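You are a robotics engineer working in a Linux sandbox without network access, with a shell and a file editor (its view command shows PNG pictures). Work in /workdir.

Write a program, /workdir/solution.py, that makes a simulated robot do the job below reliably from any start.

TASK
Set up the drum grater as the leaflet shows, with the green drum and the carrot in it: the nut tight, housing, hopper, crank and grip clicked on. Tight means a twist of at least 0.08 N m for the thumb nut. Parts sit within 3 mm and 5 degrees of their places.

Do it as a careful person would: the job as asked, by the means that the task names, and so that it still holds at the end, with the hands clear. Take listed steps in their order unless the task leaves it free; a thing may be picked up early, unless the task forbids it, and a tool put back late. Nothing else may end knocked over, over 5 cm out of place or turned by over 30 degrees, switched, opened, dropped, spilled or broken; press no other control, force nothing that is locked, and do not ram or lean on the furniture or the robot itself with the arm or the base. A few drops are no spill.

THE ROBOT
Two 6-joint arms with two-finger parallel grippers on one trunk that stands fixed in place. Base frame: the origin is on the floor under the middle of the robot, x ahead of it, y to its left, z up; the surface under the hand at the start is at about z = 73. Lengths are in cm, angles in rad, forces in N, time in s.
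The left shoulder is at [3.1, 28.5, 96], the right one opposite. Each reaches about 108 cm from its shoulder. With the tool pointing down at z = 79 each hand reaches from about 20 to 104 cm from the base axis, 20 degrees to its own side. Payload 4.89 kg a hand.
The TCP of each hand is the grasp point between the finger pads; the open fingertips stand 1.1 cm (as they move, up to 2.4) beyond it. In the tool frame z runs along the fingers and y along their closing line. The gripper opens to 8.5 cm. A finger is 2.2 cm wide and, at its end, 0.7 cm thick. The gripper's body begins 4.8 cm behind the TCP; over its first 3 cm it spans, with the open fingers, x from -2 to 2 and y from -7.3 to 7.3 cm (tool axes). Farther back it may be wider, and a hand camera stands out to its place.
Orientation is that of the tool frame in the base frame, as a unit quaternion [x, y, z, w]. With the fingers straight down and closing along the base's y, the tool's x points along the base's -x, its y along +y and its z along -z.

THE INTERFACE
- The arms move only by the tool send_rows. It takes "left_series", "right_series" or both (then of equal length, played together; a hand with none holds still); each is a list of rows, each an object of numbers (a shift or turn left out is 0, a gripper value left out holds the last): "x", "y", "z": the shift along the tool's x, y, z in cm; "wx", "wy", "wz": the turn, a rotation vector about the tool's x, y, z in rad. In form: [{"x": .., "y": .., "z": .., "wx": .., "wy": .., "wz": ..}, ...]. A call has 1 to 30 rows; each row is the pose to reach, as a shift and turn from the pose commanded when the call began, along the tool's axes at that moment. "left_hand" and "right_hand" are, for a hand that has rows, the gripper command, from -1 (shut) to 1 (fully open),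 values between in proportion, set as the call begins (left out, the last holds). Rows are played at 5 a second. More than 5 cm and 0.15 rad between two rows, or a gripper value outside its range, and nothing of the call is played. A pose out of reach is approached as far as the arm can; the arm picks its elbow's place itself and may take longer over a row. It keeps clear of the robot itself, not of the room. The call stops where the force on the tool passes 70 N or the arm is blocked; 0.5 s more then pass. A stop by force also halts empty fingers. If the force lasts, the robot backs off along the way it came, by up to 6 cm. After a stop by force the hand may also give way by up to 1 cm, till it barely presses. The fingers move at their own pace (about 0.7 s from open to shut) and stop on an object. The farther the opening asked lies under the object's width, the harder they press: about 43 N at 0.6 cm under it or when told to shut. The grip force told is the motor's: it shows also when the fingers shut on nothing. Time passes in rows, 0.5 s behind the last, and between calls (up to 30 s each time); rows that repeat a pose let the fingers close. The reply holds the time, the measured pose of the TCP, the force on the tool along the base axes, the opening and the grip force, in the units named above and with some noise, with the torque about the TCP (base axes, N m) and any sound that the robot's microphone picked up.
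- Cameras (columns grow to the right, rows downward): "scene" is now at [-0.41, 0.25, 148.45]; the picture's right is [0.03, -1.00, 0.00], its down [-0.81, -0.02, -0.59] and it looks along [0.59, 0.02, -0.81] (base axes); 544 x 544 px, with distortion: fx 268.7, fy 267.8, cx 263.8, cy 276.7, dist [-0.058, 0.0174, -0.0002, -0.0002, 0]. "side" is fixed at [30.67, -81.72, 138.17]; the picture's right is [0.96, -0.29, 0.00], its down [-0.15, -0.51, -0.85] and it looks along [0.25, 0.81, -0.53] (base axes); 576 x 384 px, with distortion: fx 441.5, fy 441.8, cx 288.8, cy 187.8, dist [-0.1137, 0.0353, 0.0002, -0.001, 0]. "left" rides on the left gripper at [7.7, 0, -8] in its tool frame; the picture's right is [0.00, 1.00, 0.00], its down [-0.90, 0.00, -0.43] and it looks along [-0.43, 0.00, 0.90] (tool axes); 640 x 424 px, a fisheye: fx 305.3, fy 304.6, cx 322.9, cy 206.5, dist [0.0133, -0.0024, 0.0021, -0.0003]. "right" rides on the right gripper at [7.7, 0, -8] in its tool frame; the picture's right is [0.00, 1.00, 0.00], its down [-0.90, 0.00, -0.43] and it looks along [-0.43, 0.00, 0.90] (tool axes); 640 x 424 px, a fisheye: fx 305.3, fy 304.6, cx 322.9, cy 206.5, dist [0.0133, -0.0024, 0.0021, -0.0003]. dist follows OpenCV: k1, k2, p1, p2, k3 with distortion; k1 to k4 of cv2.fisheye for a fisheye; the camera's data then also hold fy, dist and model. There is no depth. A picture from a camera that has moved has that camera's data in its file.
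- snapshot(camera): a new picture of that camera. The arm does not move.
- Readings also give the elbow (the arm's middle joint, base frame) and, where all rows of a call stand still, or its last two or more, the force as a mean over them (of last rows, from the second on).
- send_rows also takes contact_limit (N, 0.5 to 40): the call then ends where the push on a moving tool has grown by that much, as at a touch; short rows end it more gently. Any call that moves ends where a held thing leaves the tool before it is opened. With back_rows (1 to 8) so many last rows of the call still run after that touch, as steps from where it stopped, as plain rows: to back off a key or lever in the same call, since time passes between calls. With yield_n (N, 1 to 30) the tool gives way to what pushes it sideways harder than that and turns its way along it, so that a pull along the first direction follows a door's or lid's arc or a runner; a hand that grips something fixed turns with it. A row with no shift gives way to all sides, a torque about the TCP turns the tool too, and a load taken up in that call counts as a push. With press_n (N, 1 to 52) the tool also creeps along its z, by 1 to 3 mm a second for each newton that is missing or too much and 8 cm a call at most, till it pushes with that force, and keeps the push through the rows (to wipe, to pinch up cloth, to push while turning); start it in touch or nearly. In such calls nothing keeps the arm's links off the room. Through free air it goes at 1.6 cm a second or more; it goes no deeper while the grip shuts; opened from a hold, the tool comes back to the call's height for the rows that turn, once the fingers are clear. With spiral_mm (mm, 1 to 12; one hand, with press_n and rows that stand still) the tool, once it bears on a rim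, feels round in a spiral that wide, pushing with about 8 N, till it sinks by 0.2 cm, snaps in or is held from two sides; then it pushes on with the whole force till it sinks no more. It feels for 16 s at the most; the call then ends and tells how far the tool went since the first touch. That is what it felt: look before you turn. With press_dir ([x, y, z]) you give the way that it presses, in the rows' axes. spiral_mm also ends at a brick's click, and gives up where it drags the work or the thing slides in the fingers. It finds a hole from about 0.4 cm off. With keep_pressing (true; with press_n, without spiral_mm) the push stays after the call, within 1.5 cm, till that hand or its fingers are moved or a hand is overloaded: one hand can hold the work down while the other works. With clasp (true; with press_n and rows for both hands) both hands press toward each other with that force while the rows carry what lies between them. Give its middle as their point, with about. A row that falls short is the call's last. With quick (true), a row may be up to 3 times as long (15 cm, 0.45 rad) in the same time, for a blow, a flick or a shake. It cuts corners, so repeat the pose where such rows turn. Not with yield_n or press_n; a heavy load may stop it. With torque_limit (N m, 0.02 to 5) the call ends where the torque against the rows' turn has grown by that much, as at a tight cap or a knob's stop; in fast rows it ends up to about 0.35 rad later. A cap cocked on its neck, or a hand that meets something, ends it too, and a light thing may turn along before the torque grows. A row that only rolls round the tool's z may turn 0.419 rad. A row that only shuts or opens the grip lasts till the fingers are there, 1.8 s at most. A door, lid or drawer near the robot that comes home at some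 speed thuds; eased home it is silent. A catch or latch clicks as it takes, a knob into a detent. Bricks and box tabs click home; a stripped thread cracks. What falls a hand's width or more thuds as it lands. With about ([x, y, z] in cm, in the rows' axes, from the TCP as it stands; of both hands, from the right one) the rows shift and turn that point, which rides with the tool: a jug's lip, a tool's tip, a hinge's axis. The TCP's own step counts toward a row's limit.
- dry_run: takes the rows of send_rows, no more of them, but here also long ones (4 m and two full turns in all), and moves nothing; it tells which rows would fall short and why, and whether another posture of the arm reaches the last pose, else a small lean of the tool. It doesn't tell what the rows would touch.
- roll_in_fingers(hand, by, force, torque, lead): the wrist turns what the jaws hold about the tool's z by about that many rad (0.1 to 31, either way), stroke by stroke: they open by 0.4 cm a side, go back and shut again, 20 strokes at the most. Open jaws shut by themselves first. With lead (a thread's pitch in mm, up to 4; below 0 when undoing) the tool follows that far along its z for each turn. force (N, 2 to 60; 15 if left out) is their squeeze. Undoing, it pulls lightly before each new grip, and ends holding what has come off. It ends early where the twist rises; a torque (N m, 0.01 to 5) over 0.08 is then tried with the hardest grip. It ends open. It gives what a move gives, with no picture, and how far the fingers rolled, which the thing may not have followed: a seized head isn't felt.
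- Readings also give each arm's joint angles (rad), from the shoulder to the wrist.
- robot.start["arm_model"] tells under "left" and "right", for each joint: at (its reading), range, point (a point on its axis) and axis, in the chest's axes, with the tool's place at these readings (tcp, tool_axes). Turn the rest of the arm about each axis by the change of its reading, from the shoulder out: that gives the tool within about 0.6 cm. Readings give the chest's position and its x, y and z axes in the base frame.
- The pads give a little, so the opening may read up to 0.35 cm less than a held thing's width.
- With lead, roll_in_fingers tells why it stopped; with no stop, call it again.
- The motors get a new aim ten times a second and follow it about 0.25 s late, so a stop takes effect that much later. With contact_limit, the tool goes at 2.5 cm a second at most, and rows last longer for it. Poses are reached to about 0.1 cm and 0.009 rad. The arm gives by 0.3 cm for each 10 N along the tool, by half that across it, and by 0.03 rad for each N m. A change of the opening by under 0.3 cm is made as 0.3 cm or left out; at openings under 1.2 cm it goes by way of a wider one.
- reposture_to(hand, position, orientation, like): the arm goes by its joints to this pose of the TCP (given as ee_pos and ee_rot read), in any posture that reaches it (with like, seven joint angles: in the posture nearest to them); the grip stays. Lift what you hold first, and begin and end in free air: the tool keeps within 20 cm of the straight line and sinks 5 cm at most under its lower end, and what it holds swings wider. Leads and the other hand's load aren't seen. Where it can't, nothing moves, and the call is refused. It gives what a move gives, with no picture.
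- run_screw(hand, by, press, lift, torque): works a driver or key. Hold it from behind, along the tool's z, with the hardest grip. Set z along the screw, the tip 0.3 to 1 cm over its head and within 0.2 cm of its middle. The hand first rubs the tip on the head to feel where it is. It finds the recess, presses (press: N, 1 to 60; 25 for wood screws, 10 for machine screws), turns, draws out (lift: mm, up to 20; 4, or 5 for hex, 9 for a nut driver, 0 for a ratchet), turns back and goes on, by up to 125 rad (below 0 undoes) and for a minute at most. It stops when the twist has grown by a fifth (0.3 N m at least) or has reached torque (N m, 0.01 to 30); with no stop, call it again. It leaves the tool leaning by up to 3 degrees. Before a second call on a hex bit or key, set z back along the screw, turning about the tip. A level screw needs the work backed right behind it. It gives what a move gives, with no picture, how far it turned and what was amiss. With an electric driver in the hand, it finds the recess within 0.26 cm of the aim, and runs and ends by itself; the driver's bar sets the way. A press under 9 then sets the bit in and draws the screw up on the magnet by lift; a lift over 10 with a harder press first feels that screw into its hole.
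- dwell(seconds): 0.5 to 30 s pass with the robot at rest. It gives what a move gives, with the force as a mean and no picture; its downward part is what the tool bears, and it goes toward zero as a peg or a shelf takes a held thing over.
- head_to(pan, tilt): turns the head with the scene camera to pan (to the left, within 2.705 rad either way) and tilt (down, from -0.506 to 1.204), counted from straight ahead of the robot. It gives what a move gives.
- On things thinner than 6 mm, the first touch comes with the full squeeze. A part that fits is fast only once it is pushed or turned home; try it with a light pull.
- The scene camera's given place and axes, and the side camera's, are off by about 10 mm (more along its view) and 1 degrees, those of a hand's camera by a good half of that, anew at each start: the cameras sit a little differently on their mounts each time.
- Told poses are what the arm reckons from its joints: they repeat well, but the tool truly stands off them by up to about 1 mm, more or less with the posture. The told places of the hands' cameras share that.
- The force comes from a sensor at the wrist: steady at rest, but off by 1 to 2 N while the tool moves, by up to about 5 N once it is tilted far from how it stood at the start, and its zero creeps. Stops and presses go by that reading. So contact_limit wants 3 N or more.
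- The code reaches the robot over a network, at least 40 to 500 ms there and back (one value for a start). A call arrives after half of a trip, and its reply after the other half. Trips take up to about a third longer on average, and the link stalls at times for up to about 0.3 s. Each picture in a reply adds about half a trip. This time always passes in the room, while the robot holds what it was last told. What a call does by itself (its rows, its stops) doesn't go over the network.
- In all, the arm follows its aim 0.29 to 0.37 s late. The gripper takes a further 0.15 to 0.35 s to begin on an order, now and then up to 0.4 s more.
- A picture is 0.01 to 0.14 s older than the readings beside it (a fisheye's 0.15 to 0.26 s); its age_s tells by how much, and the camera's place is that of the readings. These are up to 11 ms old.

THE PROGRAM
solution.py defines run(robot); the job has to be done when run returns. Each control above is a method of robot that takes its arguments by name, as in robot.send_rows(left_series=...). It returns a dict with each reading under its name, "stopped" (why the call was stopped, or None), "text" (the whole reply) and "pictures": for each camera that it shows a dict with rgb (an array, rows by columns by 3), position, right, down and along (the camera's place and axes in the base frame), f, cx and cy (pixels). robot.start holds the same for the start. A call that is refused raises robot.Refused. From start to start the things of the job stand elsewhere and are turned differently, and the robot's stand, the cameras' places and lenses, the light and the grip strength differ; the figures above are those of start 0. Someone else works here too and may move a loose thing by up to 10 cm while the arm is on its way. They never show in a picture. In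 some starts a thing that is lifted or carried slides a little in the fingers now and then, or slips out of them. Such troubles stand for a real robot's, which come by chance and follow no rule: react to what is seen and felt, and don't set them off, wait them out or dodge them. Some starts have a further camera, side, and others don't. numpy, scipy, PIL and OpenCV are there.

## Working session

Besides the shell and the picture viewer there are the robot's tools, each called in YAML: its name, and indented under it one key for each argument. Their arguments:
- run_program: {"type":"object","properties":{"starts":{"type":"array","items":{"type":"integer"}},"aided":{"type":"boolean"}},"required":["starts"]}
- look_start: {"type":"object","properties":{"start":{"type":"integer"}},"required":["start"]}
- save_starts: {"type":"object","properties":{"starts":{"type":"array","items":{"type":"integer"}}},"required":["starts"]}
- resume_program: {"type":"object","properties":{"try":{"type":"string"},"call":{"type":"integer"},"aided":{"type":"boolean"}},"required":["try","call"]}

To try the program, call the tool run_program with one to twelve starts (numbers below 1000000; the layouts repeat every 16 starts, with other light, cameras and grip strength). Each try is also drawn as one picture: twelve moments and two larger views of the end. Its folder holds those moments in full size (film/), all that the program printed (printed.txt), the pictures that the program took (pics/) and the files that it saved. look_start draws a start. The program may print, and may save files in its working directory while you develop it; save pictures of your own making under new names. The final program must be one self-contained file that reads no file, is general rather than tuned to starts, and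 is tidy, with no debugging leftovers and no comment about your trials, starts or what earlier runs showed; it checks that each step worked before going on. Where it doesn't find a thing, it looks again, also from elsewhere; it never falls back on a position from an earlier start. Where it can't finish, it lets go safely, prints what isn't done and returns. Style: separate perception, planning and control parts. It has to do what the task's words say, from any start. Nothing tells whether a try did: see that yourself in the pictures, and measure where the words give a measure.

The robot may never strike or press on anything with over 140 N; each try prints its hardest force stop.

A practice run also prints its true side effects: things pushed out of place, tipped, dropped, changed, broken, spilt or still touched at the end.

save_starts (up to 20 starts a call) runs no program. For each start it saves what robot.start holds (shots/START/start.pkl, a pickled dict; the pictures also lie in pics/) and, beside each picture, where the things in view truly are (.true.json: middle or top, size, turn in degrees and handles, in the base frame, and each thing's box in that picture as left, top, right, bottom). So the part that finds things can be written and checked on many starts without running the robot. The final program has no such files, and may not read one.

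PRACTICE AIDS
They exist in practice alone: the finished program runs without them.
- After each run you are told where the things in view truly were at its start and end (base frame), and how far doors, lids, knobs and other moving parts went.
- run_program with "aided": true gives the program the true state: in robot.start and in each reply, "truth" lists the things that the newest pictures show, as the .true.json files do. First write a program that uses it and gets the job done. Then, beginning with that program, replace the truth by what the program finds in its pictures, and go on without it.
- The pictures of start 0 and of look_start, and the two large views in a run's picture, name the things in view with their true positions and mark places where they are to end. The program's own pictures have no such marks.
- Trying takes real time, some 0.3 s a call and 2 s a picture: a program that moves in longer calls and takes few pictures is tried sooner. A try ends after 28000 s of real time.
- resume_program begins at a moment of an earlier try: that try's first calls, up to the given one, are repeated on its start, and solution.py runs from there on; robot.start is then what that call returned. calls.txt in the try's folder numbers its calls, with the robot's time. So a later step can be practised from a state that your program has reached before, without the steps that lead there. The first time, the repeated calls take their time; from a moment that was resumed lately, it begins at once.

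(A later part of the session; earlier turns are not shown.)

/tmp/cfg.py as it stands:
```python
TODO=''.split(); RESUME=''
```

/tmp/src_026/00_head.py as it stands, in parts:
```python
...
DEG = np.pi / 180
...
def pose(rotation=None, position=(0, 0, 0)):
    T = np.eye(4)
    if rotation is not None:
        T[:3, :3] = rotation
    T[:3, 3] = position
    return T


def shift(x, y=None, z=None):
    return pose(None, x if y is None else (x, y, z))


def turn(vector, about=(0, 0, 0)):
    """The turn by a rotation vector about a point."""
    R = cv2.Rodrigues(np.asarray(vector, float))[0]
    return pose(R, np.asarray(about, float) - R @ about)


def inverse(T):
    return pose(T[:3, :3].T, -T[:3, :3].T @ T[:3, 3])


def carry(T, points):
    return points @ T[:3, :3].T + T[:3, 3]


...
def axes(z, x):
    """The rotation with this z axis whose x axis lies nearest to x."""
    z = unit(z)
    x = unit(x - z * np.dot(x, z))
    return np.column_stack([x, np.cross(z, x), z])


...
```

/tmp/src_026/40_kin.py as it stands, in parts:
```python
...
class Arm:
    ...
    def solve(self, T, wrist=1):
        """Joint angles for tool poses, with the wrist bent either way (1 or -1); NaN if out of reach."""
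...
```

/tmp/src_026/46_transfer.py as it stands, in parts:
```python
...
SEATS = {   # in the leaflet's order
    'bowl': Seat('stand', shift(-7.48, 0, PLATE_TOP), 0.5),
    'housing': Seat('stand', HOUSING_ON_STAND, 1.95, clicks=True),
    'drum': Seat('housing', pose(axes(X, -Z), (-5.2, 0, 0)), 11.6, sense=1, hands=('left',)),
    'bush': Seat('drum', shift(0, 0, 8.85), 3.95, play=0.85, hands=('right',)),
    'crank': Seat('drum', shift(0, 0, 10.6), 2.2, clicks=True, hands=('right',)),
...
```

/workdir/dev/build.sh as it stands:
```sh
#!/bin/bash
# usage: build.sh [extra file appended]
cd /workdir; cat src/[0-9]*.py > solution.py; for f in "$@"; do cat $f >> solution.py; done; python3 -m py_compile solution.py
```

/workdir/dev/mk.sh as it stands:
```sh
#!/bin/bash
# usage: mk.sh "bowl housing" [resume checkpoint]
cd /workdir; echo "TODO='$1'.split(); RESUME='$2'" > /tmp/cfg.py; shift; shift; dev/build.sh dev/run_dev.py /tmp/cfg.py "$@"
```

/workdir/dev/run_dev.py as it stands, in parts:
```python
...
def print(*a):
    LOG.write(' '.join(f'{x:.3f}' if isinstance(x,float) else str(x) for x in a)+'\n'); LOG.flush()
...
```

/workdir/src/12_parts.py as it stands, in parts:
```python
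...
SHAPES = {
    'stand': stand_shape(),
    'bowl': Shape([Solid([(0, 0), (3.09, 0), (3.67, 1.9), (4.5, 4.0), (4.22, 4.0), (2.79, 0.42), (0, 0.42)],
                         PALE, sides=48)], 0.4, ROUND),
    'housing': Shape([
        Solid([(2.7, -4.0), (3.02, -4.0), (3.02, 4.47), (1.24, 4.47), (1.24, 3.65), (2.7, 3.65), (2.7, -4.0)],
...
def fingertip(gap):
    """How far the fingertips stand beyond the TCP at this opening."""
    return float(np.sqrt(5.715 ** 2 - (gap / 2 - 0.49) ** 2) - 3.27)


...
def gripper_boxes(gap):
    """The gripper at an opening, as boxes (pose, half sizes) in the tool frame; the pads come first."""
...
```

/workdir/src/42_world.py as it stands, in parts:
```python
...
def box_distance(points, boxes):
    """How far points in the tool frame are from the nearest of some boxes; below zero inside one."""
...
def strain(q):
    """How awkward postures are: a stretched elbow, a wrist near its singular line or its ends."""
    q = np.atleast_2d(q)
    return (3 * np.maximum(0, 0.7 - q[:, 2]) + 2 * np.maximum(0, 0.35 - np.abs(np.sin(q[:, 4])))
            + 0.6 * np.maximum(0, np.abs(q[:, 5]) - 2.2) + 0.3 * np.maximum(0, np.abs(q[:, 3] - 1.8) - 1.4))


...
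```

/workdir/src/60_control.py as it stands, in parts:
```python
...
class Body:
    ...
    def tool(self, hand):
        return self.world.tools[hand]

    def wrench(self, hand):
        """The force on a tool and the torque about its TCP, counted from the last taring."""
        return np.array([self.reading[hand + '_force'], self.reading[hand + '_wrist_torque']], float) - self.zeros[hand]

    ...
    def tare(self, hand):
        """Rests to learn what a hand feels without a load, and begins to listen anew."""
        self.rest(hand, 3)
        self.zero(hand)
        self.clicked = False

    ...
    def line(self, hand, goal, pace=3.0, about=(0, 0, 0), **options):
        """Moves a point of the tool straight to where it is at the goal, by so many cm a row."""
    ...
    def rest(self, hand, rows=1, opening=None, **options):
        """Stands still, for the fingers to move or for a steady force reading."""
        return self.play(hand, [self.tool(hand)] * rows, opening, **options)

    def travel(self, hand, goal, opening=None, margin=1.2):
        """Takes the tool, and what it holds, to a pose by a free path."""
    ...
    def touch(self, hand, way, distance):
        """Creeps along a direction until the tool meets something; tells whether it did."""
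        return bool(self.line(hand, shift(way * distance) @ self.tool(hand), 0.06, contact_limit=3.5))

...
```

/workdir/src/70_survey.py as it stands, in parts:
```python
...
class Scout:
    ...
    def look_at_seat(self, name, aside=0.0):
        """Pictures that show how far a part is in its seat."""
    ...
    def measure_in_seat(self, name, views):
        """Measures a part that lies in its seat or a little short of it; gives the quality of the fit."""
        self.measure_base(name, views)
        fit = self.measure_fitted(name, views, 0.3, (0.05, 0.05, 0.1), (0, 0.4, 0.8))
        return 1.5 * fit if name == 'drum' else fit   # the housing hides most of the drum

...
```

resume_program:
  try: "029_start47"
  call: 386

```text
start 47: the program ran to its end; ended at 911 s after 10 calls; force stops 0; side effects: none; picture: runs/036_start47/film.png
truly, at the start (base frame, cm): catch bowl middle [49.7, 11.6, 76.2], turned 88.0 degrees; green grating drum middle [54.9, 29.6, 78.2], turned 113.0 degrees; white bush middle [68.2, -16.1, 75.0], turned -150.0 degrees; carrot piece middle [42.5, 2.5, 76.0], turned 120.0 degrees; wooden pusher middle [72.8, 31.2, 78.4], turned 16.0 degrees; grater housing middle [68.2, -33.2, 77.0], turned 87.0 degrees; grater crank middle [56.9, -28.1, 76.4], turned -90.0 degrees; thumb nut middle [64.0, -25.7, 75.1], turned 53.0 degrees; black crank grip middle [49.8, -6.2, 75.3], turned 80.0 degrees; grater hopper middle [77.7, -7.6, 75.4], turned -110.0 degrees; stock pot lid middle [90.4, -50.0, 94.4], turned -78.0 degrees; yellow grating drum middle [45.4, 29.6, 78.2], turned 168.0 degrees; stock pot middle [90.4, -50.0, 82.6], turned -78.0 degrees; grater stand middle [61.4, 2.5, 78.6], turned -90.0 degrees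; grater leaflet middle [93.5, 21.0, 86.3], turned -92.0 degrees; grey parts board middle [56.9, 3.0, 74.9], turned -90.0 degrees
truly, at the end (base frame, cm): catch bowl middle [61.3, 5.4, 77.8], turned 85.0 degrees; green grating drum middle [61.4, -2.7, 86.3], turned -179.0 degrees; white bush middle [61.4, -6.1, 86.3], turned -177.0 degrees; carrot piece middle [61.5, -1.6, 90.7], turned 125.0 degrees; wooden pusher middle [72.8, 31.2, 78.4], turned 16.0 degrees; grater housing middle [61.4, -1.8, 87.9], turned -90.0 degrees; grater crank middle [61.4, -8.3, 83.2], turned -1.0 degrees; thumb nut middle [61.4, -9.1, 86.3], turned 0.0 degrees; black crank grip middle [61.4, -9.5, 79.9], turned -1.0 degrees; grater hopper middle [61.4, -1.5, 95.3], turned -90.0 degrees; grater stand middle [61.4, 2.4, 78.6], turned -90.0 degrees; yellow grating drum middle [45.4, 29.6, 78.2], turned 172.0 degrees; grey parts board middle [56.9, 3.0, 74.9], turned -90.0 degrees; grater leaflet middle [93.5, 21.0, 86.3], turned -92.0 degrees
```

resume_program:
  try: "029_start47"
  call: 386

```text
start 47: the program ran to its end; ended at 911 s after 10 calls; force stops 0; side effects: none; picture: runs/037_start47/film.png
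truly, at the start (base frame, cm): catch bowl middle [49.7, 11.6, 76.2], turned 88.0 degrees; green grating drum middle [54.9, 29.6, 78.2], turned 113.0 degrees; white bush middle [68.2, -16.1, 75.0], turned -150.0 degrees; carrot piece middle [42.5, 2.5, 76.0], turned 120.0 degrees; wooden pusher middle [72.8, 31.2, 78.4], turned 16.0 degrees; grater housing middle [68.2, -33.2, 77.0], turned 87.0 degrees; grater crank middle [56.9, -28.1, 76.4], turned -90.0 degrees; thumb nut middle [64.0, -25.7, 75.1], turned 53.0 degrees; black crank grip middle [49.8, -6.2, 75.3], turned 80.0 degrees; grater hopper middle [77.7, -7.6, 75.4], turned -110.0 degrees; stock pot lid middle [90.4, -50.0, 94.4], turned -78.0 degrees; yellow grating drum middle [45.4, 29.6, 78.2], turned 168.0 degrees; stock pot middle [90.4, -50.0, 82.6], turned -78.0 degrees; grater stand middle [61.4, 2.5, 78.6], turned -90.0 degrees; grater leaflet middle [93.5, 21.0, 86.3], turned -92.0 degrees; grey parts board middle [56.9, 3.0, 74.9], turned -90.0 degrees
truly, at the end (base frame, cm): catch bowl middle [61.3, 5.4, 77.8], turned 85.0 degrees; green grating drum middle [61.4, -2.7, 86.3], turned -179.0 degrees; white bush middle [61.4, -6.1, 86.3], turned -173.0 degrees; carrot piece middle [61.2, -1.4, 90.7], turned 120.0 degrees; wooden pusher middle [72.8, 31.2, 78.4], turned 16.0 degrees; grater housing middle [61.4, -1.8, 87.9], turned -90.0 degrees; grater crank middle [61.4, -8.3, 83.2], turned -1.0 degrees; thumb nut middle [61.4, -9.1, 86.3], turned 0.0 degrees; black crank grip middle [61.5, -9.5, 79.9], turned -1.0 degrees; grater hopper middle [61.4, -1.5, 95.3], turned -90.0 degrees; grater stand middle [61.4, 2.4, 78.6], turned -90.0 degrees; yellow grating drum middle [45.4, 29.6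, 78.2], turned 172.0 degrees; grey parts board middle [56.9, 3.0, 74.9], turned -90.0 degrees; grater leaflet middle [93.5, 21.0, 86.3], turned -92.0 degrees
```

resume_program:
  try: "029_start47"
  call: 386

```text
start 47: the program ran to its end; ended at 905 s after 8 calls; force stops 0; side effects: none; picture: runs/038_start47/film.png
truly, at the start (base frame, cm): catch bowl middle [49.7, 11.6, 76.2], turned 88.0 degrees; green grating drum middle [54.9, 29.6, 78.2], turned 113.0 degrees; white bush middle [68.2, -16.1, 75.0], turned -150.0 degrees; carrot piece middle [42.5, 2.5, 76.0], turned 120.0 degrees; wooden pusher middle [72.8, 31.2, 78.4], turned 16.0 degrees; grater housing middle [68.2, -33.2, 77.0], turned 87.0 degrees; grater crank middle [56.9, -28.1, 76.4], turned -90.0 degrees; thumb nut middle [64.0, -25.7, 75.1], turned 53.0 degrees; black crank grip middle [49.8, -6.2, 75.3], turned 80.0 degrees; grater hopper middle [77.7, -7.6, 75.4], turned -110.0 degrees; stock pot lid middle [90.4, -50.0, 94.4], turned -78.0 degrees; yellow grating drum middle [45.4, 29.6, 78.2], turned 168.0 degrees; stock pot middle [90.4, -50.0, 82.6], turned -78.0 degrees; grater stand middle [61.4, 2.5, 78.6], turned -90.0 degrees; grater leaflet middle [93.5, 21.0, 86.3], turned -92.0 degrees; grey parts board middle [56.9, 3.0, 74.9], turned -90.0 degrees
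truly, at the end (base frame, cm): catch bowl middle [61.3, 5.4, 77.8], turned 85.0 degrees; green grating drum middle [61.4, -2.7, 86.3], turned -179.0 degrees; white bush middle [61.4, -6.1, 86.3], turned -175.0 degrees; carrot piece middle [61.6, -1.6, 90.7], turned 83.0 degrees; wooden pusher middle [72.8, 31.2, 78.4], turned 16.0 degrees; grater housing middle [61.4, -1.8, 87.9], turned -90.0 degrees; grater crank middle [61.4, -8.3, 83.2], turned -1.0 degrees; thumb nut middle [61.4, -9.1, 86.3], turned 0.0 degrees; black crank grip middle [61.5, -9.5, 79.9], turned -1.0 degrees; grater hopper middle [61.4, -1.5, 95.3], turned -90.0 degrees; grater stand middle [61.4, 2.4, 78.6], turned -90.0 degrees; yellow grating drum middle [45.4, 29.6, 78.2], turned 172.0 degrees; grey parts board middle [56.9, 3.0, 74.9], turned -90.0 degrees; grater leaflet middle [93.5, 21.0, 86.3], turned -92.0 degrees
```

resume_program:
  try: "029_start47"
  call: 386

```text
start 47: the program ran to its end; ended at 905 s after 8 calls; force stops 0; side effects: none; picture: runs/039_start47/film.png
truly, at the start (base frame, cm): catch bowl middle [49.7, 11.6, 76.2], turned 88.0 degrees; green grating drum middle [54.9, 29.6, 78.2], turned 113.0 degrees; white bush middle [68.2, -16.1, 75.0], turned -150.0 degrees; carrot piece middle [42.5, 2.5, 76.0], turned 120.0 degrees; wooden pusher middle [72.8, 31.2, 78.4], turned 16.0 degrees; grater housing middle [68.2, -33.2, 77.0], turned 87.0 degrees; grater crank middle [56.9, -28.1, 76.4], turned -90.0 degrees; thumb nut middle [64.0, -25.7, 75.1], turned 53.0 degrees; black crank grip middle [49.8, -6.2, 75.3], turned 80.0 degrees; grater hopper middle [77.7, -7.6, 75.4], turned -110.0 degrees; stock pot lid middle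 [90.4, -50.0, 94.4], turned -78.0 degrees; yellow grating drum middle [45.4, 29.6, 78.2], turned 168.0 degrees; stock pot middle [90.4, -50.0, 82.6], turned -78.0 degrees; grater stand middle [61.4, 2.5, 78.6], turned -90.0 degrees; grater leaflet middle [93.5, 21.0, 86.3], turned -92.0 degrees; grey parts board middle [56.9, 3.0, 74.9], turned -90.0 degrees
truly, at the end (base frame, cm): catch bowl middle [61.3, 5.4, 77.8], turned 85.0 degrees; green grating drum middle [61.4, -2.7, 86.3], turned 179.0 degrees; white bush middle [61.4, -6.1, 86.3], turned -174.0 degrees; carrot piece middle [61.6, -1.5, 90.7], turned 76.0 degrees; wooden pusher middle [72.8, 31.2, 78.4], turned 16.0 degrees; grater housing middle [61.4, -1.8, 87.9], turned -90.0 degrees; grater crank middle [61.4, -8.3, 83.2], turned 0.0 degrees; thumb nut middle [61.4, -9.1, 86.3], turned 0.0 degrees; black crank grip middle [61.5, -9.5, 79.9], turned -1.0 degrees; grater hopper middle [61.4, -1.5, 95.3], turned -90.0 degrees; grater stand middle [61.4, 2.4, 78.6], turned -90.0 degrees; yellow grating drum middle [45.4, 29.6, 78.2], turned 172.0 degrees; grey parts board middle [56.9, 3.0, 74.9], turned -90.0 degrees; grater leaflet middle [93.5, 21.0, 86.3], turned -92.0 degrees
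```

resume_program:
  try: "029_start47"
  call: 386

```text
start 47: the program ran to its end; ended at 905 s after 8 calls; force stops 0; side effects: none; picture: runs/040_start47/film.png
truly, at the start (base frame, cm): catch bowl middle [49.7, 11.6, 76.2], turned 88.0 degrees; green grating drum middle [54.9, 29.6, 78.2], turned 113.0 degrees; white bush middle [68.2, -16.1, 75.0], turned -150.0 degrees; carrot piece middle [42.5, 2.5, 76.0], turned 120.0 degrees; wooden pusher middle [72.8, 31.2, 78.4], turned 16.0 degrees; grater housing middle [68.2, -33.2, 77.0], turned 87.0 degrees; grater crank middle [56.9, -28.1, 76.4], turned -90.0 degrees; thumb nut middle [64.0, -25.7, 75.1], turned 53.0 degrees; black crank grip middle [49.8, -6.2, 75.3], turned 80.0 degrees; grater hopper middle [77.7, -7.6, 75.4], turned -110.0 degrees; stock pot lid middle [90.4, -50.0, 94.4], turned -78.0 degrees; yellow grating drum middle [45.4, 29.6, 78.2], turned 168.0 degrees; stock pot middle [90.4, -50.0, 82.6], turned -78.0 degrees; grater stand middle [61.4, 2.5, 78.6], turned -90.0 degrees; grater leaflet middle [93.5, 21.0, 86.3], turned -92.0 degrees; grey parts board middle [56.9, 3.0, 74.9], turned -90.0 degrees
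truly, at the end (base frame, cm): catch bowl middle [61.3, 5.4, 77.8], turned 85.0 degrees; green grating drum middle [61.4, -2.7, 86.3], turned -180.0 degrees; white bush middle [61.4, -6.1, 86.3], turned -176.0 degrees; carrot piece middle [61.2, -1.6, 90.7], turned 74.0 degrees; wooden pusher middle [72.8, 31.2, 78.4], turned 16.0 degrees; grater housing middle [61.4, -1.8, 87.9], turned -90.0 degrees; grater crank middle [61.4, -8.3, 83.2], turned 0.0 degrees; thumb nut middle [61.4, -9.1, 86.3], turned 0.0 degrees; black crank grip middle [61.4, -9.5, 79.9], turned -1.0 degrees; grater hopper middle [61.4, -1.5, 95.3], turned -90.0 degrees; grater stand middle [61.4, 2.4, 78.6], turned -90.0 degrees; yellow grating drum middle [45.4, 29.6, 78.2], turned 172.0 degrees; grey parts board middle [56.9, 3.0, 74.9], turned -90.0 degrees; grater leaflet middle [93.5, 21.0, 86.3], turned -92.0 degrees
```

resume_program:
  try: "029_start47"
  call: 386

```text
start 47: the program ran to its end; ended at 905 s after 8 calls; force stops 0; side effects: none; picture: runs/041_start47/film.png
truly, at the start (base frame, cm): catch bowl middle [49.7, 11.6, 76.2], turned 88.0 degrees; green grating drum middle [54.9, 29.6, 78.2], turned 113.0 degrees; white bush middle [68.2, -16.1, 75.0], turned -150.0 degrees; carrot piece middle [42.5, 2.5, 76.0], turned 120.0 degrees; wooden pusher middle [72.8, 31.2, 78.4], turned 16.0 degrees; grater housing middle [68.2, -33.2, 77.0], turned 87.0 degrees; grater crank middle [56.9, -28.1, 76.4], turned -90.0 degrees; thumb nut middle [64.0, -25.7, 75.1], turned 53.0 degrees; black crank grip middle [49.8, -6.2, 75.3], turned 80.0 degrees; grater hopper middle [77.7, -7.6, 75.4], turned -110.0 degrees; stock pot lid middle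 [90.4, -50.0, 94.4], turned -78.0 degrees; yellow grating drum middle [45.4, 29.6, 78.2], turned 168.0 degrees; stock pot middle [90.4, -50.0, 82.6], turned -78.0 degrees; grater stand middle [61.4, 2.5, 78.6], turned -90.0 degrees; grater leaflet middle [93.5, 21.0, 86.3], turned -92.0 degrees; grey parts board middle [56.9, 3.0, 74.9], turned -90.0 degrees
truly, at the end (base frame, cm): catch bowl middle [61.3, 5.4, 77.8], turned 85.0 degrees; green grating drum middle [61.4, -2.7, 86.3], turned -179.0 degrees; white bush middle [61.4, -6.1, 86.3], turned -177.0 degrees; carrot piece middle [61.2, -1.3, 90.7], turned 74.0 degrees; wooden pusher middle [72.8, 31.2, 78.4], turned 16.0 degrees; grater housing middle [61.4, -1.8, 87.9], turned -90.0 degrees; grater crank middle [61.4, -8.3, 83.2], turned -1.0 degrees; thumb nut middle [61.4, -9.1, 86.3], turned 0.0 degrees; black crank grip middle [61.4, -9.5, 79.9], turned -1.0 degrees; grater hopper middle [61.4, -1.5, 95.3], turned -90.0 degrees; grater stand middle [61.4, 2.4, 78.6], turned -90.0 degrees; yellow grating drum middle [45.4, 29.6, 78.2], turned 172.0 degrees; grey parts board middle [56.9, 3.0, 74.9], turned -90.0 degrees; grater leaflet middle [93.5, 21.0, 86.3], turned -92.0 degrees
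```

```bash
tail -6 /tmp/exp_results.txt
```

```text
{'roll': 45, 'open': 3.3, 'dz': 0.2, 'dx': 0.03, 'dy': 0.03} stop False released [ 0.11 -0.01 10.04] -> mid [0.04 0.24 4.18] top [0.03 0.27 5.97] q 0.62
{'roll': 45, 'open': 3.3, 'dz': 0.2, 'dx': 0.03, 'dy': 0.1, 'ty': 0.6} stop False released [ 0.06  0.07 10.  ] -> mid [-0.15 -0.21  4.17] top [-0.14 -0.24  5.96] q 0.71
{'dx': 0.18, 'dy': 0.03, 'open': 3.3} stop False released [ 0.17 -0.02  9.77] -> mid [0.01 0.24 4.19] top [0.01 0.27 5.98] q 0.66
{'dx': 0.03, 'dy': 0.22, 'open': 3.3} stop False released [-0.03  0.18  9.77] -> mid [-0.07  0.22  4.19] top [-0.07  0.27  5.98] q 0.63
{'dx': 0.03, 'dy': -0.16, 'open': 3.3, 'ty': 0.5} stop False released [ 0.04 -0.23  9.84] -> mid [ 0.06 -0.2   4.12] top [ 0.06 -0.22  5.91] q 0.69
{'dx': 0.03, 'dy': 0.03, 'ty': 1.5, 'open': 3.3} stop False released [ 0.01 -0.03  9.83] -> mid [-0.23 -0.2   4.14] top [-0.23 -0.22  5.93] q 0.73
```

```bash
cd /workdir; python3 - <<'E'
import json
L=[dict(dx=0.03,dy=0.2,ty=1.2),dict(dx=0.03,dy=-0.12,ty=-1.2),dict(dx=0.03,dy=-0.12,ty=1.2),dict(dx=0.03,dy=0.2,ty=-1.2),dict(dx=0.03,dy=0.03,ty=-1.2)]
open('/tmp/exp_queue','w').write('\n'.join(map(json.dumps,L))+'\n')
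E
```

```text
(no output)
```

resume_program:
  try: "029_start47"
  call: 386

```text
start 47: the program ran to its end; ended at 905 s after 8 calls; force stops 0; side effects: none; picture: runs/042_start47/film.png
truly, at the start (base frame, cm): catch bowl middle [49.7, 11.6, 76.2], turned 88.0 degrees; green grating drum middle [54.9, 29.6, 78.2], turned 113.0 degrees; white bush middle [68.2, -16.1, 75.0], turned -150.0 degrees; carrot piece middle [42.5, 2.5, 76.0], turned 120.0 degrees; wooden pusher middle [72.8, 31.2, 78.4], turned 16.0 degrees; grater housing middle [68.2, -33.2, 77.0], turned 87.0 degrees; grater crank middle [56.9, -28.1, 76.4], turned -90.0 degrees; thumb nut middle [64.0, -25.7, 75.1], turned 53.0 degrees; black crank grip middle [49.8, -6.2, 75.3], turned 80.0 degrees; grater hopper middle [77.7, -7.6, 75.4], turned -110.0 degrees; stock pot lid middle [90.4, -50.0, 94.4], turned -78.0 degrees; yellow grating drum middle [45.4, 29.6, 78.2], turned 168.0 degrees; stock pot middle [90.4, -50.0, 82.6], turned -78.0 degrees; grater stand middle [61.4, 2.5, 78.6], turned -90.0 degrees; grater leaflet middle [93.5, 21.0, 86.3], turned -92.0 degrees; grey parts board middle [56.9, 3.0, 74.9], turned -90.0 degrees
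truly, at the end (base frame, cm): catch bowl middle [61.3, 5.4, 77.8], turned 85.0 degrees; green grating drum middle [61.4, -2.7, 86.3], turned -180.0 degrees; white bush middle [61.4, -6.1, 86.3], turned -173.0 degrees; carrot piece middle [61.2, -1.3, 90.7], turned 76.0 degrees; wooden pusher middle [72.8, 31.2, 78.4], turned 16.0 degrees; grater housing middle [61.4, -1.8, 87.9], turned -90.0 degrees; grater crank middle [61.4, -8.3, 83.2], turned 0.0 degrees; thumb nut middle [61.4, -9.1, 86.3], turned 0.0 degrees; black crank grip middle [61.5, -9.5, 79.9], turned -1.0 degrees; grater hopper middle [61.4, -1.5, 95.3], turned -90.0 degrees; grater stand middle [61.4, 2.4, 78.6], turned -90.0 degrees; grey parts board middle [56.9, 3.0, 74.9], turned -90.0 degrees; yellow grating drum middle [45.4, 29.6, 78.2], turned 172.0 degrees; grater leaflet middle [93.5, 21.0, 86.3], turned -92.0 degrees
```

resume_program:
  try: "029_start47"
  call: 386

```text
start 47: the program ran to its end; ended at 905 s after 8 calls; force stops 0; side effects: none; picture: runs/043_start47/film.png
truly, at the start (base frame, cm): catch bowl middle [49.7, 11.6, 76.2], turned 88.0 degrees; green grating drum middle [54.9, 29.6, 78.2], turned 113.0 degrees; white bush middle [68.2, -16.1, 75.0], turned -150.0 degrees; carrot piece middle [42.5, 2.5, 76.0], turned 120.0 degrees; wooden pusher middle [72.8, 31.2, 78.4], turned 16.0 degrees; grater housing middle [68.2, -33.2, 77.0], turned 87.0 degrees; grater crank middle [56.9, -28.1, 76.4], turned -90.0 degrees; thumb nut middle [64.0, -25.7, 75.1], turned 53.0 degrees; black crank grip middle [49.8, -6.2, 75.3], turned 80.0 degrees; grater hopper middle [77.7, -7.6, 75.4], turned -110.0 degrees; stock pot lid middle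 [90.4, -50.0, 94.4], turned -78.0 degrees; yellow grating drum middle [45.4, 29.6, 78.2], turned 168.0 degrees; stock pot middle [90.4, -50.0, 82.6], turned -78.0 degrees; grater stand middle [61.4, 2.5, 78.6], turned -90.0 degrees; grater leaflet middle [93.5, 21.0, 86.3], turned -92.0 degrees; grey parts board middle [56.9, 3.0, 74.9], turned -90.0 degrees
truly, at the end (base frame, cm): catch bowl middle [61.3, 5.4, 77.8], turned 85.0 degrees; green grating drum middle [61.4, -2.7, 86.3], turned -179.0 degrees; white bush middle [61.4, -6.1, 86.3], turned -175.0 degrees; carrot piece middle [61.5, -1.7, 90.7], turned 75.0 degrees; wooden pusher middle [72.8, 31.2, 78.4], turned 16.0 degrees; grater housing middle [61.4, -1.8, 87.9], turned -90.0 degrees; grater crank middle [61.4, -8.3, 83.2], turned -1.0 degrees; thumb nut middle [61.4, -9.1, 86.3], turned 0.0 degrees; black crank grip middle [61.5, -9.5, 79.9], turned -1.0 degrees; grater hopper middle [61.4, -1.5, 95.3], turned -90.0 degrees; grater stand middle [61.4, 2.4, 78.6], turned -90.0 degrees; grey parts board middle [56.9, 3.0, 74.9], turned -90.0 degrees; yellow grating drum middle [45.4, 29.6, 78.2], turned 172.0 degrees; grater leaflet middle [93.5, 21.0, 86.3], turned -92.0 degrees
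```

resume_program:
  try: "029_start47"
  call: 386

```text
start 47: the program ran to its end; ended at 905 s after 8 calls; force stops 0; side effects: none; picture: runs/044_start47/film.png
truly, at the start (base frame, cm): catch bowl middle [49.7, 11.6, 76.2], turned 88.0 degrees; green grating drum middle [54.9, 29.6, 78.2], turned 113.0 degrees; white bush middle [68.2, -16.1, 75.0], turned -150.0 degrees; carrot piece middle [42.5, 2.5, 76.0], turned 120.0 degrees; wooden pusher middle [72.8, 31.2, 78.4], turned 16.0 degrees; grater housing middle [68.2, -33.2, 77.0], turned 87.0 degrees; grater crank middle [56.9, -28.1, 76.4], turned -90.0 degrees; thumb nut middle [64.0, -25.7, 75.1], turned 53.0 degrees; black crank grip middle [49.8, -6.2, 75.3], turned 80.0 degrees; grater hopper middle [77.7, -7.6, 75.4], turned -110.0 degrees; stock pot lid middle [90.4, -50.0, 94.4], turned -78.0 degrees; yellow grating drum middle [45.4, 29.6, 78.2], turned 168.0 degrees; stock pot middle [90.4, -50.0, 82.6], turned -78.0 degrees; grater stand middle [61.4, 2.5, 78.6], turned -90.0 degrees; grater leaflet middle [93.5, 21.0, 86.3], turned -92.0 degrees; grey parts board middle [56.9, 3.0, 74.9], turned -90.0 degrees
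truly, at the end (base frame, cm): catch bowl middle [61.3, 5.4, 77.8], turned 85.0 degrees; green grating drum middle [61.4, -2.7, 86.3], turned -179.0 degrees; white bush middle [61.4, -6.1, 86.3], turned -177.0 degrees; carrot piece middle [61.3, -1.5, 90.7], turned 76.0 degrees; wooden pusher middle [72.8, 31.2, 78.4], turned 16.0 degrees; grater housing middle [61.4, -1.8, 87.9], turned -90.0 degrees; grater crank middle [61.4, -8.3, 83.2], turned -1.0 degrees; thumb nut middle [61.4, -9.1, 86.3], turned 0.0 degrees; black crank grip middle [61.4, -9.5, 79.9], turned -1.0 degrees; grater hopper middle [61.4, -1.5, 95.3], turned -90.0 degrees; grater stand middle [61.4, 2.4, 78.6], turned -90.0 degrees; grey parts board middle [56.9, 3.0, 74.9], turned -90.0 degrees; yellow grating drum middle [45.4, 29.6, 78.2], turned 172.0 degrees; grater leaflet middle [93.5, 21.0, 86.3], turned -92.0 degrees
```

resume_program:
  try: "029_start47"
  call: 386

```text
start 47: the program ran to its end; ended at 905 s after 8 calls; force stops 0; side effects: none; picture: runs/045_start47/film.png
truly, at the start (base frame, cm): catch bowl middle [49.7, 11.6, 76.2], turned 88.0 degrees; green grating drum middle [54.9, 29.6, 78.2], turned 113.0 degrees; white bush middle [68.2, -16.1, 75.0], turned -150.0 degrees; carrot piece middle [42.5, 2.5, 76.0], turned 120.0 degrees; wooden pusher middle [72.8, 31.2, 78.4], turned 16.0 degrees; grater housing middle [68.2, -33.2, 77.0], turned 87.0 degrees; grater crank middle [56.9, -28.1, 76.4], turned -90.0 degrees; thumb nut middle [64.0, -25.7, 75.1], turned 53.0 degrees; black crank grip middle [49.8, -6.2, 75.3], turned 80.0 degrees; grater hopper middle [77.7, -7.6, 75.4], turned -110.0 degrees; stock pot lid middle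 [90.4, -50.0, 94.4], turned -78.0 degrees; yellow grating drum middle [45.4, 29.6, 78.2], turned 168.0 degrees; stock pot middle [90.4, -50.0, 82.6], turned -78.0 degrees; grater stand middle [61.4, 2.5, 78.6], turned -90.0 degrees; grater leaflet middle [93.5, 21.0, 86.3], turned -92.0 degrees; grey parts board middle [56.9, 3.0, 74.9], turned -90.0 degrees
truly, at the end (base frame, cm): catch bowl middle [61.3, 5.4, 77.8], turned 85.0 degrees; green grating drum middle [61.4, -2.7, 86.3], turned -179.0 degrees; white bush middle [61.4, -6.1, 86.3], turned -174.0 degrees; carrot piece middle [61.6, -1.5, 90.7], turned 74.0 degrees; wooden pusher middle [72.8, 31.2, 78.4], turned 16.0 degrees; grater housing middle [61.4, -1.8, 87.9], turned -90.0 degrees; grater crank middle [61.4, -8.3, 83.2], turned 0.0 degrees; thumb nut middle [61.4, -9.1, 86.3], turned 0.0 degrees; black crank grip middle [61.5, -9.5, 79.9], turned -1.0 degrees; grater hopper middle [61.4, -1.5, 95.3], turned -90.0 degrees; grater stand middle [61.4, 2.4, 78.6], turned -90.0 degrees; grey parts board middle [56.9, 3.0, 74.9], turned -90.0 degrees; yellow grating drum middle [45.4, 29.6, 78.2], turned 172.0 degrees; grater leaflet middle [93.5, 21.0, 86.3], turned -92.0 degrees
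```

resume_program:
  try: "029_start47"
  call: 386

```text
start 47: the program ran to its end; ended at 905 s after 8 calls; force stops 0; side effects: none; picture: runs/046_start47/film.png
truly, at the start (base frame, cm): catch bowl middle [49.7, 11.6, 76.2], turned 88.0 degrees; green grating drum middle [54.9, 29.6, 78.2], turned 113.0 degrees; white bush middle [68.2, -16.1, 75.0], turned -150.0 degrees; carrot piece middle [42.5, 2.5, 76.0], turned 120.0 degrees; wooden pusher middle [72.8, 31.2, 78.4], turned 16.0 degrees; grater housing middle [68.2, -33.2, 77.0], turned 87.0 degrees; grater crank middle [56.9, -28.1, 76.4], turned -90.0 degrees; thumb nut middle [64.0, -25.7, 75.1], turned 53.0 degrees; black crank grip middle [49.8, -6.2, 75.3], turned 80.0 degrees; grater hopper middle [77.7, -7.6, 75.4], turned -110.0 degrees; stock pot lid middle [90.4, -50.0, 94.4], turned -78.0 degrees; yellow grating drum middle [45.4, 29.6, 78.2], turned 168.0 degrees; stock pot middle [90.4, -50.0, 82.6], turned -78.0 degrees; grater stand middle [61.4, 2.5, 78.6], turned -90.0 degrees; grater leaflet middle [93.5, 21.0, 86.3], turned -92.0 degrees; grey parts board middle [56.9, 3.0, 74.9], turned -90.0 degrees
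truly, at the end (base frame, cm): catch bowl middle [61.3, 5.4, 77.8], turned 85.0 degrees; green grating drum middle [61.4, -2.7, 86.3], turned -179.0 degrees; white bush middle [61.4, -6.1, 86.3], turned -177.0 degrees; carrot piece middle [61.2, -1.5, 90.7], turned 75.0 degrees; wooden pusher middle [72.8, 31.2, 78.4], turned 16.0 degrees; grater housing middle [61.4, -1.8, 87.9], turned -90.0 degrees; grater crank middle [61.4, -8.3, 83.2], turned -1.0 degrees; thumb nut middle [61.4, -9.1, 86.3], turned 0.0 degrees; black crank grip middle [61.4, -9.5, 79.9], turned -1.0 degrees; grater hopper middle [61.4, -1.5, 95.3], turned -90.0 degrees; grater stand middle [61.4, 2.4, 78.6], turned -90.0 degrees; grey parts board middle [56.9, 3.0, 74.9], turned -90.0 degrees; yellow grating drum middle [45.4, 29.6, 78.2], turned 172.0 degrees; grater leaflet middle [93.5, 21.0, 86.3], turned -92.0 degrees
```

```bash
tail -5 /tmp/exp_results.txt
```

```text
{'dx': 0.03, 'dy': 0.2, 'ty': 1.2} stop False released [0.01 0.18 9.77] -> mid [-0.2  -0.24  4.18] top [-0.21 -0.25  5.97] q 0.67
{'dx': 0.03, 'dy': -0.12, 'ty': -1.2} stop False released [ 0.02 -0.12  9.78] -> mid [0.14 0.23 4.13] top [0.13 0.27 5.92] q 0.55
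{'dx': 0.03, 'dy': -0.12, 'ty': 1.2} stop False released [ 0.03 -0.16  9.76] -> mid [-0.   -0.26  4.26] top [-0.01 -0.28  6.05] q 0.59
{'dx': 0.03, 'dy': 0.2, 'ty': -1.2} stop False released [-0.    0.12  9.79] -> mid [-0.07  0.26  4.13] top [-0.07  0.28  5.92] q 0.60
{'dx': 0.03, 'dy': 0.03, 'ty': -1.2} stop False released [ 0.01 -0.03  9.8 ] -> mid [-0.1  -0.26  4.21] top [-0.1  -0.26  6.  ] q 0.62
```

```bash
cd /workdir; export OPENBLAS_NUM_THREADS=1; cat > dev/t22.py <<'E'
exec(open('/workdir/dev/lib.py').read())
skin=np.concatenate([SHAPES['housing'].skin,carry(SEATS['hopper'].at,SHAPES['hopper'].skin)])
for gap in (8.5,7,6,5,0.0):
  for tilt in (0,10,-10,-20):
    out=[]
    for off in (-0.8,-0.4,0,0.4,0.8):
        # tip centre of the +y finger at (0,off,5.98), tool y = housing y
        R=turn(X*tilt*DEG)[:3,:3]@axes(-Z,-X); tipc=np.array([0,gap/2+0.37,fingertip(gap)])
        T=pose(R,np.array([0,off,5.98])-R@tipc)
        out.append(box_distance(carry(inverse(T),skin),gripper_boxes(gap)).min())
    print(gap,tilt,np.round(out,2))
E
python3 dev/t22.py
```

```text
8.5 0 [ 0.28  0.15 -0.25 -0.35 -0.65]
8.5 10 [0.16 0.27 0.29 0.11 0.  ]
8.5 -10 [-0.27 -0.66 -0.75 -0.56 -0.32]
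8.5 -20 [-0.83 -0.5  -0.17 -0.31 -0.62]
7 0 [ 0.32  0.13 -0.24 -0.37 -0.66]
7 10 [ 0.16  0.3   0.28  0.14 -0.06]
7 -10 [-0.31 -0.69 -0.81 -0.54 -0.32]
7 -20 [-0.82 -0.47 -0.2  -0.31 -0.6 ]
6 0 [ 0.33  0.1  -0.23 -0.39 -0.67]
6 10 [ 0.16  0.3   0.3   0.17 -0.1 ]
6 -10 [-0.34 -0.71 -0.85 -0.53 -0.32]
6 -20 [-0.79 -0.45 -0.22 -0.35 -0.55]
5 0 [ 0.35  0.1  -0.23 -0.4  -0.68]
5 10 [ 0.16  0.31  0.34  0.2  -0.14]
5 -10 [-0.37 -0.73 -0.81 -0.52 -0.32]
5 -20 [-0.76 -0.44 -0.23 -0.39 -0.51]
0.0 0 [-0.32 -0.5  -0.76 -0.55 -0.72]
0.0 10 [-0.61 -0.51 -0.32 -0.47 -0.73]
0.0 -10 [-0.61 -0.84 -0.75 -0.44 -0.32]
0.0 -20 [-0.65 -0.39 -0.24 -0.6  -0.61]
```

```bash
cd /workdir; cat >> dev/exp_drop.py <<'E'
    for k in range(e.get('nudges',0)):
        H=w.poses['housing']; top=carry(L,Z*3.58); gap=6.0; side=np.sign(top[1])
        opts=[]
        for flip in (1,-1):
            R=turn(Z*(side<0)*np.pi)[:3,:3]@turn(X*10*DEG)[:3,:3]@axes(-Z,-X); tipc=np.array([0,gap/2+0.37,fingertip(gap)])
            T=H@pose(R,np.array([top[0],e.get('off',0)*side,5.98])-R@tipc)@turn(Z*(flip<0)*np.pi)
            opts.append((np.nan_to_num(strain(w.arms[hand].solve(T))[0],nan=9),T))
        T=min(opts,key=lambda o:o[0])[1]
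        body.travel(hand,shift(0,0,6)@T,gap)
        st=body.line(hand,shift(0,0,0.8)@T,0.5,contact_limit=4); body.tare(hand)
        t=body.touch(hand,-Z,1.3); z=(body.tool(hand)-T)[2,3]; body.rest(hand,3); f0=body.wrench(hand)[0]@H[:3,:3]
        d=H[:3,:3]@np.array([-top[0]*e.get('gain',1.2),-top[1]*e.get('ygain',0),0]); p0=body.tool(hand)
        body.line(hand,shift(d)@body.tool(hand),0.04); body.rest(hand,3); f1=body.wrench(hand)[0]@H[:3,:3]; mv=(body.tool(hand)-p0)[:3,3]@H[:3,:3]
        body.line(hand,shift(0,0,0.6)@body.tool(hand),0.1); body.line(hand,shift(0,0,6)@body.tool(hand),1.0)
        views=scout.look_at_seat('carrot'); fit=scout.measure_in_seat('carrot',views); L=inverse(w.poses['housing'])@w.poses['carrot']
        open('/tmp/exp_results.txt','a').write(f"   nudge {st} touch {t} z {z:.2f} f0 {f0.round(1)} f1 {f1.round(1)} moved {mv.round(2)} -> mid {carry(L,Z*1.79).round(2)} top {carry(L,Z*3.58).round(2)} q {fit:.2f} popped {body.popped}\n")
E
echo '{"dx":0.03,"dy":0.03,"ty":1.5,"open":3.3,"nudges":2}' > /tmp/exp_queue; dev/mk.sh "" "" dev/exp_drop.py
```

```text
(no output)
```

resume_program:
  try: "029_start47"
  call: 386

```text
start 47: the program ran to its end; ended at 966 s after 34 calls; force stops 0; side effects: none; picture: runs/047_start47/film.png
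truly, at the start (base frame, cm): catch bowl middle [49.7, 11.6, 76.2], turned 88.0 degrees; green grating drum middle [54.9, 29.6, 78.2], turned 113.0 degrees; white bush middle [68.2, -16.1, 75.0], turned -150.0 degrees; carrot piece middle [42.5, 2.5, 76.0], turned 120.0 degrees; wooden pusher middle [72.8, 31.2, 78.4], turned 16.0 degrees; grater housing middle [68.2, -33.2, 77.0], turned 87.0 degrees; grater crank middle [56.9, -28.1, 76.4], turned -90.0 degrees; thumb nut middle [64.0, -25.7, 75.1], turned 53.0 degrees; black crank grip middle [49.8, -6.2, 75.3], turned 80.0 degrees; grater hopper middle [77.7, -7.6, 75.4], turned -110.0 degrees; stock pot lid middle [90.4, -50.0, 94.4], turned -78.0 degrees; yellow grating drum middle [45.4, 29.6, 78.2], turned 168.0 degrees; stock pot middle [90.4, -50.0, 82.6], turned -78.0 degrees; grater stand middle [61.4, 2.5, 78.6], turned -90.0 degrees; grater leaflet middle [93.5, 21.0, 86.3], turned -92.0 degrees; grey parts board middle [56.9, 3.0, 74.9], turned -90.0 degrees
truly, at the end (base frame, cm): catch bowl middle [61.3, 5.4, 77.8], turned 85.0 degrees; green grating drum middle [61.4, -2.7, 86.3], turned -179.0 degrees; white bush middle [61.4, -6.1, 86.3], turned -170.0 degrees; carrot piece middle [61.2, -1.5, 90.7], turned 73.0 degrees; wooden pusher middle [72.8, 31.2, 78.4], turned 16.0 degrees; grater housing middle [61.4, -1.8, 87.9], turned -90.0 degrees; grater crank middle [61.4, -8.3, 83.2], turned 0.0 degrees; thumb nut middle [61.4, -9.1, 86.3], turned 0.0 degrees; black crank grip middle [61.5, -9.5, 79.9], turned -1.0 degrees; grater hopper middle [61.4, -1.5, 95.3], turned -90.0 degrees; grater stand middle [61.4, 2.4, 78.6], turned -90.0 degrees; grey parts board middle [56.9, 3.0, 74.9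], turned -90.0 degrees; yellow grating drum middle [45.4, 29.6, 78.2], turned 172.0 degrees; grater leaflet middle [93.5, 21.0, 86.3], turned -92.0 degrees
```

```bash
tail -3 /tmp/exp_results.txt
```

```text
{'dx': 0.03, 'dy': 0.03, 'ty': 1.5, 'open': 3.3, 'nudges': 2} stop False released [ 0.01 -0.03  9.83] -> mid [-0.23 -0.2   4.14] top [-0.23 -0.22  5.93] q 0.73
   nudge None touch True z 0.10 f0 [0.1 0.6 1.2] f1 [0.7 0.2 0.2] moved [ 0.29 -0.03 -0.01] -> mid [-0.1  -0.2   4.05] top [-0.1  -0.23  5.84] q 0.83 popped False
   nudge None touch True z 0.05 f0 [ 0.2 -0.4  0.4] f1 [-0.6 -0.4 -0.4] moved [0.09 0.   0.01] -> mid [-0.03 -0.2   4.03] top [-0.03 -0.22  5.82] q 0.85 popped False
```

```bash
cd /workdir; sed -i "s/t=body.touch(hand,-Z,1.3); z=/t=body.touch(hand,-Z,1.3); body.lean(hand,-Z,3.5); z=/" dev/exp_drop.py; echo '{"dx":0.03,"dy":0.03,"ty":1.5,"open":3.3,"nudges":3,"ygain":1.2}' > /tmp/exp_queue; dev/mk.sh "" "" dev/exp_drop.py
```

```text
(no output)
```

resume_program:
  try: "029_start47"
  call: 386

```text
start 47: the program ran to its end; ended at 1002 s after 50 calls; force stops 0; side effects: none; picture: runs/048_start47/film.png
truly, at the start (base frame, cm): catch bowl middle [49.7, 11.6, 76.2], turned 88.0 degrees; green grating drum middle [54.9, 29.6, 78.2], turned 113.0 degrees; white bush middle [68.2, -16.1, 75.0], turned -150.0 degrees; carrot piece middle [42.5, 2.5, 76.0], turned 120.0 degrees; wooden pusher middle [72.8, 31.2, 78.4], turned 16.0 degrees; grater housing middle [68.2, -33.2, 77.0], turned 87.0 degrees; grater crank middle [56.9, -28.1, 76.4], turned -90.0 degrees; thumb nut middle [64.0, -25.7, 75.1], turned 53.0 degrees; black crank grip middle [49.8, -6.2, 75.3], turned 80.0 degrees; grater hopper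 middle [77.7, -7.6, 75.4], turned -110.0 degrees; stock pot lid middle [90.4, -50.0, 94.4], turned -78.0 degrees; yellow grating drum middle [45.4, 29.6, 78.2], turned 168.0 degrees; stock pot middle [90.4, -50.0, 82.6], turned -78.0 degrees; grater stand middle [61.4, 2.5, 78.6], turned -90.0 degrees; grater leaflet middle [93.5, 21.0, 86.3], turned -92.0 degrees; grey parts board middle [56.9, 3.0, 74.9], turned -90.0 degrees
truly, at the end (base frame, cm): catch bowl middle [61.3, 5.4, 77.8], turned 85.0 degrees; green grating drum middle [61.4, -2.7, 86.3], turned -173.0 degrees; white bush middle [61.4, -6.1, 86.3], turned -94.0 degrees; carrot piece middle [61.2, -1.6, 90.7], turned 74.0 degrees; wooden pusher middle [72.8, 31.2, 78.4], turned 16.0 degrees; grater housing middle [61.4, -1.8, 87.9], turned -90.0 degrees; grater crank middle [61.5, -8.4, 83.2], turned 0.0 degrees; thumb nut middle [61.4, -9.1, 86.3], turned 0.0 degrees; black crank grip middle [61.6, -9.5, 79.9], turned -1.0 degrees; grater hopper middle [61.4, -1.5, 95.3], turned -90.0 degrees; grater stand middle [61.4, 2.4, 78.6], turned -90.0 degrees; grey parts board middle [56.9, 3.0, 74.9], turned -90.0 degrees; yellow grating drum middle [45.4, 29.6, 78.2], turned 172.0 degrees; grater leaflet middle [93.5, 21.0, 86.3], turned -92.0 degrees
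```

```bash
tail -4 /tmp/exp_results.txt
```

```text
{'dx': 0.03, 'dy': 0.03, 'ty': 1.5, 'open': 3.3, 'nudges': 3, 'ygain': 1.2} stop False released [ 0.01 -0.03  9.83] -> mid [-0.24 -0.19  4.1 ] top [-0.23 -0.21  5.89] q 0.73
   nudge None touch True z 0.07 f0 [0.4 0.5 3. ] f1 [ 0.2 -0.   1.1] moved [ 0.25  0.29 -0.01] -> mid [ 0.01 -0.2   4.08] top [ 0.01 -0.22  5.87] q 0.83 popped False
   nudge None touch True z 0.01 f0 [0.6 0.7 2.7] f1 [ 0.6 -0.2  2.3] moved [-0.01  0.29 -0.  ] -> mid [ 0.02 -0.21  4.08] top [ 0.02 -0.23  5.87] q 0.86 popped False
   nudge None touch True z 0.03 f0 [0.4 0.  2.1] f1 [0.1 0.6 2.5] moved [-0.01  0.19 -0.04] -> mid [-0.   -0.2   4.04] top [-0.   -0.22  5.83] q 0.83 popped False
```

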